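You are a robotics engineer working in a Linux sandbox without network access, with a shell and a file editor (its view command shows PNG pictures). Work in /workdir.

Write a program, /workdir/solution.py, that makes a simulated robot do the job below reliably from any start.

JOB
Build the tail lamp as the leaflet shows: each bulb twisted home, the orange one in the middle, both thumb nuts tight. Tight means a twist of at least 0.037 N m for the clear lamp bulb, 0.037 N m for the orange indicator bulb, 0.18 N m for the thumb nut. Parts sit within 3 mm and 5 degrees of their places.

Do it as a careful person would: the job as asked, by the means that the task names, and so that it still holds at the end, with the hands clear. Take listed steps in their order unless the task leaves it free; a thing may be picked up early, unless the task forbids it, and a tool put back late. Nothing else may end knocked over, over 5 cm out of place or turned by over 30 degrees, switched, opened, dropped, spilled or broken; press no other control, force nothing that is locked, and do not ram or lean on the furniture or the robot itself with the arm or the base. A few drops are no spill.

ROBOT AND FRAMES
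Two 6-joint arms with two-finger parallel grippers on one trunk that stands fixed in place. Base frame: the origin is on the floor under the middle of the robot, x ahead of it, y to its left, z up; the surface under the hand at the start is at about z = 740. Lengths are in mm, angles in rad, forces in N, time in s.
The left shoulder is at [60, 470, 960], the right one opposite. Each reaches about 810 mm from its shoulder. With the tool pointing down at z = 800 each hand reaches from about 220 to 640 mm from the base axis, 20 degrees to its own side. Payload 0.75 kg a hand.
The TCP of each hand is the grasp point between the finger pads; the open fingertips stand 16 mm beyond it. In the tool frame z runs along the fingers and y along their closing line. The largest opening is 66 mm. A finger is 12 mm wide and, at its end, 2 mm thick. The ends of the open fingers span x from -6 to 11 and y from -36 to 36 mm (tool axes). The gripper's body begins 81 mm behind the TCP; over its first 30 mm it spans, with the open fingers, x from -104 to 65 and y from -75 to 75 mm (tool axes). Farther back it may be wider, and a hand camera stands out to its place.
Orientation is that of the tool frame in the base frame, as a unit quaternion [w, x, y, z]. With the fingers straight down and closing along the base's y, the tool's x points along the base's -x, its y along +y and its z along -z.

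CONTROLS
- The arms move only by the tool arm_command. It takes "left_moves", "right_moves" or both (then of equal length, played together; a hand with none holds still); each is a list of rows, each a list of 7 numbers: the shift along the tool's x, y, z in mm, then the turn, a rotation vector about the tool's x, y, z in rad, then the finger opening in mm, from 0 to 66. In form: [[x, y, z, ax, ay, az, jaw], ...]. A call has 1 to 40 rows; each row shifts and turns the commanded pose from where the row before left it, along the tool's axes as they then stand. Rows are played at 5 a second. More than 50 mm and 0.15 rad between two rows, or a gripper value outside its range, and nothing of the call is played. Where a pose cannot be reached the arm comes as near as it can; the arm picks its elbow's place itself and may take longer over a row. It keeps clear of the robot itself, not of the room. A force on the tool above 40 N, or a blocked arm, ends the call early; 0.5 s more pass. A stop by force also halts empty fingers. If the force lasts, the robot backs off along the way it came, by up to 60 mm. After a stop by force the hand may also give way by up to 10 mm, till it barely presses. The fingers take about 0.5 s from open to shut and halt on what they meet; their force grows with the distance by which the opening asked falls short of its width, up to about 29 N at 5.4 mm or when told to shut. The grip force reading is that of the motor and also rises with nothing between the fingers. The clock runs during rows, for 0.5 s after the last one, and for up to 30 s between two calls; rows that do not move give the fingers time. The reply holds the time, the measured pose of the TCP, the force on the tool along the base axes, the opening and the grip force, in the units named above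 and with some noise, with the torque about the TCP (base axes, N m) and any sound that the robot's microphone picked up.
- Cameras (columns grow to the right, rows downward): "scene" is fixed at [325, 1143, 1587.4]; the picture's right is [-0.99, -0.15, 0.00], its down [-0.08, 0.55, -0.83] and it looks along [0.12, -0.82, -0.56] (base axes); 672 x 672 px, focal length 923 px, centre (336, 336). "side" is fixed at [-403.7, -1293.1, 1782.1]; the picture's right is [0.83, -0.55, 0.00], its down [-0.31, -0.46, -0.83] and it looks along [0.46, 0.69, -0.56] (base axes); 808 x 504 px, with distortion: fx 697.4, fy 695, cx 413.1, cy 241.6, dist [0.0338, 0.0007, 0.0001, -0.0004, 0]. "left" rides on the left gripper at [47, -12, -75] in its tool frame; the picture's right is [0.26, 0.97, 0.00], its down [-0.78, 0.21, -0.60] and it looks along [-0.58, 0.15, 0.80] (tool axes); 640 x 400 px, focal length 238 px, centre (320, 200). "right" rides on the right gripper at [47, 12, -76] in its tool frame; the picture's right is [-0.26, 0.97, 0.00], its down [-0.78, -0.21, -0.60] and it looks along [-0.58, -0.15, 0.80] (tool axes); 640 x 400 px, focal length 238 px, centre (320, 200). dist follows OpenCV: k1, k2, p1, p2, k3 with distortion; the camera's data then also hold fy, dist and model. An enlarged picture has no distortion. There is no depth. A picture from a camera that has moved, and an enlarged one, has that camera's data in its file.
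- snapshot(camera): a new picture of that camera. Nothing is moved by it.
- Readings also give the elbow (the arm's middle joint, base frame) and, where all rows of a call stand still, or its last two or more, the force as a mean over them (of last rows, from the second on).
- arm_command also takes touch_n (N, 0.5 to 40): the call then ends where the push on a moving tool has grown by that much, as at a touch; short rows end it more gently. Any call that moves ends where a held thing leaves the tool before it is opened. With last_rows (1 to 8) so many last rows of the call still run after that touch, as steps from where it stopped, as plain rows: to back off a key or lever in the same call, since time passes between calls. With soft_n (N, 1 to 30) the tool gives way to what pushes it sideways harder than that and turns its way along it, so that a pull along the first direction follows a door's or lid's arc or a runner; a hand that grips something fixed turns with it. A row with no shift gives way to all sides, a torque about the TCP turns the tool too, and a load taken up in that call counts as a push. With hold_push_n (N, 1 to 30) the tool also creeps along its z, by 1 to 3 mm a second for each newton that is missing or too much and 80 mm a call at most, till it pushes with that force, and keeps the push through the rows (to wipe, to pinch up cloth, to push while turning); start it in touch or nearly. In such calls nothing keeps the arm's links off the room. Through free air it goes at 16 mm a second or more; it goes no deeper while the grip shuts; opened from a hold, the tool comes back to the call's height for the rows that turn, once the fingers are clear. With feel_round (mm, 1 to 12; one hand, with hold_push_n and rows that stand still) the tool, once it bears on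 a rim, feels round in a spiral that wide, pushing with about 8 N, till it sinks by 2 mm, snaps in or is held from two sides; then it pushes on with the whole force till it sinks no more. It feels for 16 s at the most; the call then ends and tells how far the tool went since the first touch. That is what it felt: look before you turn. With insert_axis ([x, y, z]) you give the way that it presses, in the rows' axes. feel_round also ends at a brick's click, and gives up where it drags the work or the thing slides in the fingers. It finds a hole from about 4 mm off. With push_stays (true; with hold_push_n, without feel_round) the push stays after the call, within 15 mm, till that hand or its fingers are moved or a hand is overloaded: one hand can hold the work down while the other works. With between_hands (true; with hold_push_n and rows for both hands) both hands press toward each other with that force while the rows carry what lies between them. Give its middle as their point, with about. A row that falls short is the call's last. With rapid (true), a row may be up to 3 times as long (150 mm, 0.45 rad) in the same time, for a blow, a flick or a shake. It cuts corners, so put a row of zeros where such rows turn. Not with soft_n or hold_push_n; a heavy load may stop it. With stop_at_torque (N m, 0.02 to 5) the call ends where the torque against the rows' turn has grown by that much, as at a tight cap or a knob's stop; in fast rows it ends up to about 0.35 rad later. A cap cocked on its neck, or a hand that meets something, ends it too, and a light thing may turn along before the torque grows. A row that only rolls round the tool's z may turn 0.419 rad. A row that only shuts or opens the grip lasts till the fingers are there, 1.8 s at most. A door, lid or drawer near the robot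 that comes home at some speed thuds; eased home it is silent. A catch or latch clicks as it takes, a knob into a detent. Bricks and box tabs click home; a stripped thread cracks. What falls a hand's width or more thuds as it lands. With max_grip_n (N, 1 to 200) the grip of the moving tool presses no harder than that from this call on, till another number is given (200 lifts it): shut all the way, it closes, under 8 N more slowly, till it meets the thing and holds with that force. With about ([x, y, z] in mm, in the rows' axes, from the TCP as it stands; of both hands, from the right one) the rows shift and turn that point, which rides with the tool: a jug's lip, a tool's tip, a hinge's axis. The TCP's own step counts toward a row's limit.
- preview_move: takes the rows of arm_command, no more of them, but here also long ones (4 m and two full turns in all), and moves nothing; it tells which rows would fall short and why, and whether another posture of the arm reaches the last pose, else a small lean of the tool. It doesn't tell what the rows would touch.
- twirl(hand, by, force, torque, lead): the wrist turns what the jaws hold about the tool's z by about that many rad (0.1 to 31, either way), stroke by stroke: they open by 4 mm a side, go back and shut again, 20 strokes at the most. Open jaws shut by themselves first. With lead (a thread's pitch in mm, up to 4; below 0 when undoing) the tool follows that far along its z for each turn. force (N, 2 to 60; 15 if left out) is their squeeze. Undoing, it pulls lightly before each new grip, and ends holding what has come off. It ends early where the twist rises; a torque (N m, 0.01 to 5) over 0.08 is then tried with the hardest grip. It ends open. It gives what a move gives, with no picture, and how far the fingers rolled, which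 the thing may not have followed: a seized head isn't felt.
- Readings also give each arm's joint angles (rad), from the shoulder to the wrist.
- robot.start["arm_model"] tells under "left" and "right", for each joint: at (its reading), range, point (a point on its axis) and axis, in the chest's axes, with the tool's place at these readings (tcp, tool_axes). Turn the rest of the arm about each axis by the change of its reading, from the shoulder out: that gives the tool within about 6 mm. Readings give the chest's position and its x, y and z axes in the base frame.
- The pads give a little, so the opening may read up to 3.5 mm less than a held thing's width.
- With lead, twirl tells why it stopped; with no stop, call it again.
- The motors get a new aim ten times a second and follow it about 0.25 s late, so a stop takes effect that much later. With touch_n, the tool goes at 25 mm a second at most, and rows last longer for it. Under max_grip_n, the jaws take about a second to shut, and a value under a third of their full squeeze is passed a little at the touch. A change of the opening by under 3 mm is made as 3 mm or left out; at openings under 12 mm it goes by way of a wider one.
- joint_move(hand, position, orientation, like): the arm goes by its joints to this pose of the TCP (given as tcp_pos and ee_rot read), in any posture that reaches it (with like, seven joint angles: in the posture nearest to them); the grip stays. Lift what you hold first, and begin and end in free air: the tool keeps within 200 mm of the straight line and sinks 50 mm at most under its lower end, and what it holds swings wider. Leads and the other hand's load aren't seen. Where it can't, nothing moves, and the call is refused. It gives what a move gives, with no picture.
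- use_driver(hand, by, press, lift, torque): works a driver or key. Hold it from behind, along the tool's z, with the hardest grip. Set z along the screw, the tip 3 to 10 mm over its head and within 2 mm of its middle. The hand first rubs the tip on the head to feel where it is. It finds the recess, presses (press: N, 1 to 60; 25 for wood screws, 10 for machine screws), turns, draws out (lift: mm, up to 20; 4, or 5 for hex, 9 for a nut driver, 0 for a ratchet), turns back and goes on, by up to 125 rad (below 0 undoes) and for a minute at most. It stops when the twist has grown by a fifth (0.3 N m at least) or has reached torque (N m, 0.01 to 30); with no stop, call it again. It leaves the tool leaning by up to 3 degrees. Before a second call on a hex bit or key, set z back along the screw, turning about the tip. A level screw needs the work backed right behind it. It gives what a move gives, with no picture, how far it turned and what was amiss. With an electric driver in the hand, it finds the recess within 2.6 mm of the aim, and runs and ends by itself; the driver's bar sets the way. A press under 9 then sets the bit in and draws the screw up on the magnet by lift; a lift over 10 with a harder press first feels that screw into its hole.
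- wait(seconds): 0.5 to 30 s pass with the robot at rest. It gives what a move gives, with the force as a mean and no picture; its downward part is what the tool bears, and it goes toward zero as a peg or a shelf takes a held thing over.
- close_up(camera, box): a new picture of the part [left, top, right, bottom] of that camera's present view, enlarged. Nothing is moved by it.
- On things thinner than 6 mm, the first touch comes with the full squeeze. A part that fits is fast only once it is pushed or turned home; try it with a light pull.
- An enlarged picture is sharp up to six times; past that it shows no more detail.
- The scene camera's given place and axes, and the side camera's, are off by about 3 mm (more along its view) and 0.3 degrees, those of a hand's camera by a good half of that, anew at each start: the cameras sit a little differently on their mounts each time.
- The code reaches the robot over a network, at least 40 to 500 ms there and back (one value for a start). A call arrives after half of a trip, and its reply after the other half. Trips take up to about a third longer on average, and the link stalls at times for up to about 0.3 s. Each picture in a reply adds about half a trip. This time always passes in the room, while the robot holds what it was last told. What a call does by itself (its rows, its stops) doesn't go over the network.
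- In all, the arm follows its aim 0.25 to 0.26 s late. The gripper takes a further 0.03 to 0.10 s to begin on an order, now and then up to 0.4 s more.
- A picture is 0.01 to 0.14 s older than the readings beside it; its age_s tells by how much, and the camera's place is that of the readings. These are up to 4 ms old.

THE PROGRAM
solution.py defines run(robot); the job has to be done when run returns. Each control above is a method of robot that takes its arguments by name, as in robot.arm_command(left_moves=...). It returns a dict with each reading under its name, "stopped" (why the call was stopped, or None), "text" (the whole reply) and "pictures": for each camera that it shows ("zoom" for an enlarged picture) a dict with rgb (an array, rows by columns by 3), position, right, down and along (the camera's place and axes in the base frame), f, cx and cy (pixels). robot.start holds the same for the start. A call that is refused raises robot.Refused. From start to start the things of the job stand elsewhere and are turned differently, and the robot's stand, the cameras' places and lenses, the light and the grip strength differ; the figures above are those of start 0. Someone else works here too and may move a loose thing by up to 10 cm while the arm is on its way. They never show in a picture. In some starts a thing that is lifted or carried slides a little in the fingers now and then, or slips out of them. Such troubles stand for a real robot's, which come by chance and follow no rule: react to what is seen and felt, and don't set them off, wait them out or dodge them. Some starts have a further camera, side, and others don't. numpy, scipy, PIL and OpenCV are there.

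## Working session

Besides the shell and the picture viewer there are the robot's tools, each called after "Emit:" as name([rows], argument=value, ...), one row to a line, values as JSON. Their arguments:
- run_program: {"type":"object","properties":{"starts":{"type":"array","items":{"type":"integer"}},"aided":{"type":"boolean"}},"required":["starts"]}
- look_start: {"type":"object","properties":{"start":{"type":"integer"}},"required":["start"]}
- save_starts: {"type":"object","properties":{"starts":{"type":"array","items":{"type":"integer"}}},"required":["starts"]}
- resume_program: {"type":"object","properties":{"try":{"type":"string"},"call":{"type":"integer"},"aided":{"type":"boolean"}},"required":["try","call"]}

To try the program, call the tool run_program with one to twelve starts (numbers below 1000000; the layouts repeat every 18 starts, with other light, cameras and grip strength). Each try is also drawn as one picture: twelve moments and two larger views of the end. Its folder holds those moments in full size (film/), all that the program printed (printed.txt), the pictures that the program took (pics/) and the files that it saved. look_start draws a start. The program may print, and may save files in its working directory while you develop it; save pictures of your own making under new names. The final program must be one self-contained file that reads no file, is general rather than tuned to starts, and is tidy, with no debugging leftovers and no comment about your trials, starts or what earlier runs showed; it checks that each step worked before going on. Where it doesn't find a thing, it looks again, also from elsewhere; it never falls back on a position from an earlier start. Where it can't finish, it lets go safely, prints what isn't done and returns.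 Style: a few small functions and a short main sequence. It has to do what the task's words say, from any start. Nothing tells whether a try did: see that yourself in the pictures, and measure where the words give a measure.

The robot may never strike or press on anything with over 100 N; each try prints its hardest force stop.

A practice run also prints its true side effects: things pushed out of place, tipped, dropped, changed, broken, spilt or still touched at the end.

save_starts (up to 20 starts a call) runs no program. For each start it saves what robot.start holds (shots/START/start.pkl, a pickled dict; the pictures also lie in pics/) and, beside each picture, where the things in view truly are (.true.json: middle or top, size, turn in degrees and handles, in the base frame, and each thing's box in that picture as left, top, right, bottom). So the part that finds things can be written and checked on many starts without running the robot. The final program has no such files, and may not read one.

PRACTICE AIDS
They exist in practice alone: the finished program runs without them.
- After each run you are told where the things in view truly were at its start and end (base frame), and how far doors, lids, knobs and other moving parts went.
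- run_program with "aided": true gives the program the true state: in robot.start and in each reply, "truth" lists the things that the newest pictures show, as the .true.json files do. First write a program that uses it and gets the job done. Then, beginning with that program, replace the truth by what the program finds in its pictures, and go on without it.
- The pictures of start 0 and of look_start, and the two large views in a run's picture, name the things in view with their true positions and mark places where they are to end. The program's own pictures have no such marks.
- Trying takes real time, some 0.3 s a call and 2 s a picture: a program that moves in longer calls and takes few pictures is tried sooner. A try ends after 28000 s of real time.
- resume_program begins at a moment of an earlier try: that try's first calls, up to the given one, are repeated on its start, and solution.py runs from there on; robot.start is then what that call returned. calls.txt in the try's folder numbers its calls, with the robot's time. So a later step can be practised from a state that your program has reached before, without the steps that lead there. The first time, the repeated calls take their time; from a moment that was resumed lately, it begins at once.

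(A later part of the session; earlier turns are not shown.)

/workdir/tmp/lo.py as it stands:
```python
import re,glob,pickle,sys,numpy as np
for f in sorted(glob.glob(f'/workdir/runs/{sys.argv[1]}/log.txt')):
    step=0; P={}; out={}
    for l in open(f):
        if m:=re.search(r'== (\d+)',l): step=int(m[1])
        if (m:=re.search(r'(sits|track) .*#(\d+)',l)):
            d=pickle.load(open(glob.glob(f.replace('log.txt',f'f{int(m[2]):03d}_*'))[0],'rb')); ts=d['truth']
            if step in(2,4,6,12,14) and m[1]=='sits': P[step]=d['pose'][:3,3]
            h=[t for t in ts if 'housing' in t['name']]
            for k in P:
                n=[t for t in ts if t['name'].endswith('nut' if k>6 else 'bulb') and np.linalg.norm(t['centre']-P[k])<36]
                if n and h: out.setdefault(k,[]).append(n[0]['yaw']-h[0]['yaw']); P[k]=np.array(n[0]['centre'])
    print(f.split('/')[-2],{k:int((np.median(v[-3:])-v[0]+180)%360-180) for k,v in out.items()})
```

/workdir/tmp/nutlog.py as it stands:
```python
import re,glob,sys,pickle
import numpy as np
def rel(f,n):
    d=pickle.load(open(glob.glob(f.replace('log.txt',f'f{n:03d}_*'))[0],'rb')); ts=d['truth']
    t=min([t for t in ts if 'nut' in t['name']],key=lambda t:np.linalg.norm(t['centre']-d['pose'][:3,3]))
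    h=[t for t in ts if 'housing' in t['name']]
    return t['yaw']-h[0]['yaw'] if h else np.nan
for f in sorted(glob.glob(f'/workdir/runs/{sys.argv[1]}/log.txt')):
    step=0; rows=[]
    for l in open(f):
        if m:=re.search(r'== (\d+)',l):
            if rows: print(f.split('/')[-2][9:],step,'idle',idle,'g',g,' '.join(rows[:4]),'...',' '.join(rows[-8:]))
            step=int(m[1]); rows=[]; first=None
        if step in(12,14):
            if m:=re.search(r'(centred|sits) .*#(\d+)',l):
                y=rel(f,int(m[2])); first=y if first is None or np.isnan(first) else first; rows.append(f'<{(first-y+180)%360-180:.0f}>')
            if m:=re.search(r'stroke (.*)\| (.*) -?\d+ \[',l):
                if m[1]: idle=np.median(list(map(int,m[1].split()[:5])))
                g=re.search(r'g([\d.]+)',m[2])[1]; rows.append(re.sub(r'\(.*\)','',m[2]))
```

Emit:
run_program(starts=[687555,337802,504771,682780,352529,100317], aided=true)

```text
start 687555: the program ran to its end; ended at 2686 s after 1413 calls; force stops 0; side effects: none; picture: runs/052_start687555/film.png
truly, at the start (base frame, mm): lamp housing middle [407.0, 106.0, 763.0], turned -95.0 degrees; red lens middle [573.0, 291.0, 762.0], turned -19.0 degrees; orange lens middle [270.0, 300.0, 762.0], turned 0.0 degrees; clear lens middle [521.0, 428.0, 762.0], turned 133.0 degrees; lamp bezel middle [563.0, 7.0, 744.0], turned -99.0 degrees; clear lamp bulb middle [288.0, 103.0, 751.0], turned 87.0 degrees; orange indicator bulb middle [445.0, -284.0, 751.0], turned 40.0 degrees; clear lamp bulb middle [274.0, -92.0, 751.0], turned -171.0 degrees; thumb nut middle [390.0, -422.0, 748.0], turned -142.0 degrees; thumb nut middle [524.0, -208.0, 748.0], turned 148.0 degrees; bulb block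 middle [384.0, -211.0, 748.0], turned -68.0 degrees
truly, at the end (base frame, mm): lamp housing middle [407.0, 111.0, 763.0], turned -100.0 degrees; red lens middle [417.0, 170.0, 778.0], turned -99.0 degrees; orange lens middle [406.0, 103.0, 778.0], turned 80.0 degrees; clear lens middle [394.0, 36.0, 778.0], turned -10.0 degrees; lamp bezel middle [405.0, 103.0, 766.0], turned -100.0 degrees; clear lamp bulb middle [417.0, 170.0, 770.0], turned 118.0 degrees; orange indicator bulb middle [405.0, 103.0, 770.0], turned 173.0 degrees; clear lamp bulb middle [394.0, 36.0, 770.0], turned 101.0 degrees; thumb nut middle [383.0, -30.0, 779.0], turned 152.0 degrees; thumb nut middle [428.0, 236.0, 779.0], turned 109.0 degrees
1336 mount the bezel: TEST DROP at [527.3  45.6 821. ]
1567 mount the nut: TEST DROP at [375.2 140.5 834.6]
2130 mount the nut: TEST DROP at [ 399.  -145.5  802.5]

start 337802: the program ran to its end; ended at 3249 s after 1502 calls; force stops 0; side effects: none; picture: runs/052_start337802/film.png
truly, at the start (base frame, mm): lamp housing middle [429.0, 125.0, 763.0], turned -90.0 degrees; red lens middle [499.0, 376.0, 762.0], turned 7.0 degrees; orange lens middle [413.0, 375.0, 762.0], turned -180.0 degrees; clear lens middle [642.0, 273.0, 762.0], turned -165.0 degrees; lamp bezel middle [622.0, 56.0, 744.0], turned -86.0 degrees; clear lamp bulb middle [321.0, 113.0, 751.0], turned -87.0 degrees; orange indicator bulb middle [330.0, -256.0, 751.0], turned -61.0 degrees; clear lamp bulb middle [527.0, 223.0, 751.0], turned 89.0 degrees; thumb nut middle [302.0, -163.0, 748.0], turned -85.0 degrees; thumb nut middle [528.0, 45.0, 748.0], turned 17.0 degrees; bulb block middle [450.0, -140.0, 748.0], turned -90.0 degrees
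truly, at the end (base frame, mm): lamp housing middle [433.0, 135.0, 763.0], turned -95.0 degrees; red lens middle [437.0, 194.0, 778.0], turned -5.0 degrees; orange lens middle [432.0, 127.0, 778.0], turned -95.0 degrees; clear lens middle [426.0, 59.0, 778.0], turned 85.0 degrees; lamp bezel middle [432.0, 126.0, 766.0], turned -95.0 degrees; clear lamp bulb middle [427.0, 59.0, 770.0], turned 107.0 degrees; orange indicator bulb middle [432.0, 127.0, 770.0], turned -77.0 degrees; clear lamp bulb middle [438.0, 195.0, 770.0], turned 140.0 degrees; thumb nut middle [421.0, -8.0, 779.0], turned 155.0 degrees; thumb nut middle [443.0, 261.0, 779.0], turned 60.0 degrees
766 mount the orange bulb: the orange bulb does not go into its socket
1250 tighten the clear bulb: the right hand stays 7 mm off its aim
1746 mount the bezel: TEST DROP at [489.8 103.5 840.4]
1962 mount the nut: TEST DROP at [448.  241.6 828.7]
2621 mount the nut: TEST DROP at [ 307.  -153.8  771.7]

start 504771: the program ran to its end; ended at 3128 s after 1564 calls; force stops 0; side effects: none; picture: runs/052_start504771/film.png
truly, at the start (base frame, mm): lamp housing middle [359.0, 22.0, 763.0], turned 72.0 degrees; red lens middle [314.0, 295.0, 762.0], turned -73.0 degrees; orange lens middle [380.0, 393.0, 762.0], turned 80.0 degrees; clear lens middle [523.0, 265.0, 762.0], turned 24.0 degrees; lamp bezel middle [526.0, 10.0, 744.0], turned -89.0 degrees; clear lamp bulb middle [334.0, -243.0, 751.0], turned -19.0 degrees; orange indicator bulb middle [460.0, -351.0, 751.0], turned -30.0 degrees; clear lamp bulb middle [258.0, -398.0, 751.0], turned 174.0 degrees; thumb nut middle [263.0, -303.0, 748.0], turned 49.0 degrees; thumb nut middle [588.0, -307.0, 748.0], turned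 93.0 degrees; bulb block middle [440.0, -257.0, 748.0], turned -95.0 degrees; leaflet middle [702.0, -12.0, 873.0], turned -91.0 degrees
truly, at the end (base frame, mm): lamp housing middle [363.0, 21.0, 763.0], turned 73.0 degrees; red lens middle [346.0, -35.0, 778.0], turned 73.0 degrees; orange lens middle [366.0, 30.0, 778.0], turned 163.0 degrees; clear lens middle [385.0, 95.0, 778.0], turned 163.0 degrees; lamp bezel middle [366.0, 30.0, 766.0], turned -107.0 degrees; clear lamp bulb middle [385.0, 95.0, 770.0], turned -173.0 degrees; orange indicator bulb middle [366.0, 30.0, 770.0], turned -166.0 degrees; clear lamp bulb middle [346.0, -36.0, 770.0], turned -163.0 degrees; thumb nut middle [327.0, -100.0, 779.0], turned 83.0 degrees; thumb nut middle [405.0, 159.0, 779.0], turned 173.0 degrees; bulb block middle [437.0, -256.0, 748.0], turned -97.0 degrees
1675 mount the clear lens: the clear lens is nowhere to be seen
1834 mount the bezel: TEST DROP at [473.6  19.  822.7]
2010 mount the nut: TEST DROP at [ 311.  -122.7  814.2]
2130 mount the nut: the nut does not go on to its stud
2661 mount the nut: TEST DROP at [ 568.8 -288.   763.6]

start 682780: the program ran to its end; ended at 3399 s after 1810 calls; force stops 0; side effects: none; picture: runs/052_start682780/film.png
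truly, at the start (base frame, mm): lamp housing middle [418.0, 12.0, 763.0], turned 93.0 degrees; red lens middle [355.0, 321.0, 762.0], turned -31.0 degrees; orange lens middle [288.0, 198.0, 762.0], turned -22.0 degrees; clear lens middle [552.0, 239.0, 762.0], turned -155.0 degrees; lamp bezel middle [537.0, 16.0, 744.0], turned -86.0 degrees; clear lamp bulb middle [559.0, -226.0, 751.0], turned -50.0 degrees; orange indicator bulb middle [294.0, -217.0, 751.0], turned 92.0 degrees; clear lamp bulb middle [543.0, -299.0, 751.0], turned -108.0 degrees; thumb nut middle [300.0, -420.0, 748.0], turned 44.0 degrees; thumb nut middle [274.0, -81.0, 748.0], turned -150.0 degrees; bulb block middle [400.0, -290.0, 748.0], turned -90.0 degrees
truly, at the end (base frame, mm): lamp housing middle [423.0, 19.0, 763.0], turned 96.0 degrees; red lens middle [429.0, -40.0, 778.0], turned 96.0 degrees; orange lens middle [422.0, 27.0, 778.0], turned 96.0 degrees; clear lens middle [415.0, 95.0, 778.0], turned 96.0 degrees; lamp bezel middle [422.0, 27.0, 766.0], turned -84.0 degrees; clear lamp bulb middle [415.0, 95.0, 770.0], turned 81.0 degrees; orange indicator bulb middle [422.0, 27.0, 770.0], turned 149.0 degrees; clear lamp bulb middle [429.0, -40.0, 770.0], turned -132.0 degrees; thumb nut middle [436.0, -107.0, 779.0], turned -95.0 degrees; thumb nut middle [408.0, 162.0, 779.0], turned -179.0 degrees; bulb block middle [400.0, -290.0, 748.0], turned -90.0 degrees
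516 mount the clear bulb: the housing is not seen where it should be
1626 mount the clear lens: the clear lens does not sit in its place
1806 mount the bezel: TEST DROP at [482.9  18.2 834.8]
1980 mount the nut: TEST DROP at [ 316.2 -375.2  780.9]
2264 tighten the nut: the nut is not seen where it should be
2417 tighten the nut: the nut is not seen where it should be
2570 tighten the nut: the nut is not seen where it should be
2799 mount the nut: TEST DROP at [292.6 -41.7 770.7]

start 352529: the program ran to its end; ended at 2816 s after 1568 calls; force stops 0; side effects: none; picture: runs/052_start352529/film.png
truly, at the start (base frame, mm): lamp housing middle [344.0, 152.0, 763.0], turned 76.0 degrees; red lens middle [508.0, 383.0, 762.0], turned 19.0 degrees; orange lens middle [263.0, 496.0, 762.0], turned 0.0 degrees; clear lens middle [355.0, 481.0, 762.0], turned -108.0 degrees; lamp bezel middle [534.0, -21.0, 744.0], turned 89.0 degrees; clear lamp bulb middle [240.0, -142.0, 751.0], turned 78.0 degrees; orange indicator bulb middle [447.0, -107.0, 751.0], turned -27.0 degrees; clear lamp bulb middle [219.0, -233.0, 751.0], turned 145.0 degrees; thumb nut middle [367.0, -54.0, 748.0], turned -22.0 degrees; thumb nut middle [228.0, 23.0, 748.0], turned 31.0 degrees; bulb block middle [350.0, -190.0, 748.0], turned -90.0 degrees; leaflet middle [743.0, 113.0, 873.0], turned -86.0 degrees
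truly, at the end (base frame, mm): lamp housing middle [346.0, 147.0, 763.0], turned 79.0 degrees; red lens middle [335.0, 89.0, 778.0], turned -12.0 degrees; orange lens middle [348.0, 156.0, 778.0], turned -101.0 degrees; clear lens middle [361.0, 222.0, 778.0], turned 169.0 degrees; lamp bezel middle [348.0, 156.0, 766.0], turned 79.0 degrees; clear lamp bulb middle [361.0, 223.0, 770.0], turned 40.0 degrees; orange indicator bulb middle [348.0, 156.0, 770.0], turned 143.0 degrees; clear lamp bulb middle [335.0, 89.0, 770.0], turned 3.0 degrees; thumb nut middle [322.0, 23.0, 779.0], turned 54.0 degrees; thumb nut middle [374.0, 288.0, 779.0], turned -169.0 degrees
1405 mount the bezel: TEST DROP at [418.4 103.9 839.3]
1567 mount the nut: TEST DROP at [341.6 -11.2 814.4]
2350 mount the nut: TEST DROP at [384.7 285.  832. ]

start 100317: the program ran to its end; ended at 3416 s after 1725 calls; force stops 0; side effects: none; picture: runs/052_start100317/film.png
truly, at the start (base frame, mm): lamp housing middle [244.0, 135.0, 763.0], turned -85.0 degrees; red lens middle [277.0, 430.0, 762.0], turned -161.0 degrees; orange lens middle [430.0, 212.0, 762.0], turned 178.0 degrees; clear lens middle [479.0, 413.0, 762.0], turned -79.0 degrees; lamp bezel middle [481.0, -39.0, 744.0], turned -104.0 degrees; clear lamp bulb middle [432.0, -274.0, 751.0], turned -44.0 degrees; orange indicator bulb middle [366.0, -409.0, 751.0], turned -79.0 degrees; clear lamp bulb middle [247.0, -81.0, 751.0], turned 81.0 degrees; thumb nut middle [365.0, 1.0, 748.0], turned 153.0 degrees; thumb nut middle [495.0, -258.0, 748.0], turned 35.0 degrees; bulb block middle [350.0, -240.0, 748.0], turned -90.0 degrees
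truly, at the end (base frame, mm): lamp housing middle [247.0, 138.0, 763.0], turned -95.0 degrees; red lens middle [252.0, 197.0, 778.0], turned 85.0 degrees; orange lens middle [246.0, 129.0, 778.0], turned 175.0 degrees; clear lens middle [239.0, 62.0, 778.0], turned -95.0 degrees; lamp bezel middle [245.0, 129.0, 766.0], turned -95.0 degrees; clear lamp bulb middle [239.0, 62.0, 770.0], turned -113.0 degrees; orange indicator bulb middle [246.0, 129.0, 770.0], turned 170.0 degrees; clear lamp bulb middle [252.0, 197.0, 770.0], turned -57.0 degrees; thumb nut middle [258.0, 264.0, 779.0], turned 56.0 degrees; thumb nut middle [233.0, -5.0, 779.0], turned 128.0 degrees; bulb block middle [350.0, -240.0, 748.0], turned -90.0 degrees
1510 mount the bezel: the bezel slipped out of the fingers
1632 mount the bezel: TEST DROP at [455.7  -9.4 782.6]
1756 mount the bezel: the bezel has shifted in the fingers, and may have touched the lenses
1895 mount the bezel: the bezel has shifted in the fingers, and may have touched the lenses
2083 mount the nut: TEST DROP at [279.9 208.4 838.1]
2151 mount the nut: the nut slipped out of the fingers
2722 mount the nut: TEST DROP at [261.3 -20.  816.9]
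```

```bash
cd /workdir && ls runs | tail -20 && python3 tmp/lo.py '052*' 2>&1 | tail -30 && python3 tmp/nutlog.py '052*' 2>&1 | tail -40
```

```text
050_start231186
050_start432795
050_start485602
050_start531767
050_start765833
050_start826818
050_start932389
050_start941814
051_start227017
051_start308960
051_start323265
051_start326288
051_start628432
051_start687498
052_start100317
052_start337802
052_start352529
052_start504771
052_start682780
052_start687555
052_start100317 {2: -1, 4: 0, 6: 0, 12: 0, 14: 0}
052_start337802 {2: 0, 4: 1, 6: 0, 12: 1, 14: 0}
052_start352529 {2: 0, 4: -1, 6: -1, 12: 0, 14: 0}
052_start504771 {2: 1, 4: 0, 6: 0, 12: 0, 14: 0}
052_start682780 {2: 0, 4: 0, 6: 0, 12: 1, 14: 0}
052_start687555 {2: 1, 4: 1, 6: 0, 12: 1, 14: 0}
100317 12 idle 12.0 g 24.1 <0> <0> 15 <-51> ... 24 18 23 20 <-6> 16 30 27 22 <9> 19 34 34 38 <13> 14 35 53 <14>
100317 14 idle 15.0 g 24.3 <0> <0> 18 <130> ... 21 21 22 19 <-44> 23 14 21 21 <-21> 20 20 36 35 <7> 21 25 24 51 <10>
337802 12 idle 10.0 g 27.1 <0> <0> 17 <-52> ... 16 10 22 27 <1> 23 17 -9 35 <9> 29 23 17 18 <11> 40 34 27 24 <11>
337802 14 idle 14.0 g 27.5 <0> <0> 16 <-58> ... 12 15 20 12 <-43> 16 13 15 19 <-16> 21 28 38 37 <5> 17 24 43 42 <9>
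352529 12 idle 15.0 g 29.9 <0> <0> 9 <-52> ... 8 19 11 15 <-68> 12 11 10 8 <-42> 21 38 50 <-24> 12 48 54 <-19>
352529 14 idle 11.0 g 29.8 <0> <0> 18 <-170> ... 11 9 9 9 <-7> 13 30 22 11 <6> 43 39 31 24 <14> 48 <14>
504771 12 idle 13.0 g 33.1 <0> <0> 16 <-54> ... 14 17 20 20 <-36> 18 10 12 13 <-10> 14 32 43 35 <13> 18 21 61 <14>
504771 14 idle 8.0 g 33.5 <0> <0> 17 <177> ... 19 <172> 20 <-20> 16 17 30 23 <4> 34 46 <10>
682780 12 idle 12.0 g 33.1 <0> <0> 17 <-49> ... 5 14 8 13 <-34> 8 7 9 13 <-3> 28 37 36 10 <9> 46 37 29 16 <13>
682780 14 idle 12.0 g 33.3 <0> <0> 17 <-58> ... 17 4 19 24 <42> 14 28 21 7 <58> 39 48 <68> 35 48 <71>
687555 12 idle 9.0 g 28.2 <0> <0> 13 <-51> ... 19 14 13 13 <-21> 12 15 18 19 <2> 31 50 <12> 13 41 39 51 <15>
687555 14 idle 14.0 g 28.3 <0> <0> 19 <-53> ... 12 15 21 17 <-36> 14 10 16 16 <-9> 26 37 45 38 <10> 11 40 57 <15>
```

```bash
cd /workdir; wc -l src/*.py; awk 'length>120' src/*.py
```

```text
  103 src/a_geom.py
  215 src/b_shapes.py
  258 src/c_vision.py
  261 src/d_arm.py
  238 src/e_plan.py
   63 src/f_cal.py
  157 src/g_find.py
  412 src/h_steps.py
   49 src/i_main.py
 1756 total
```

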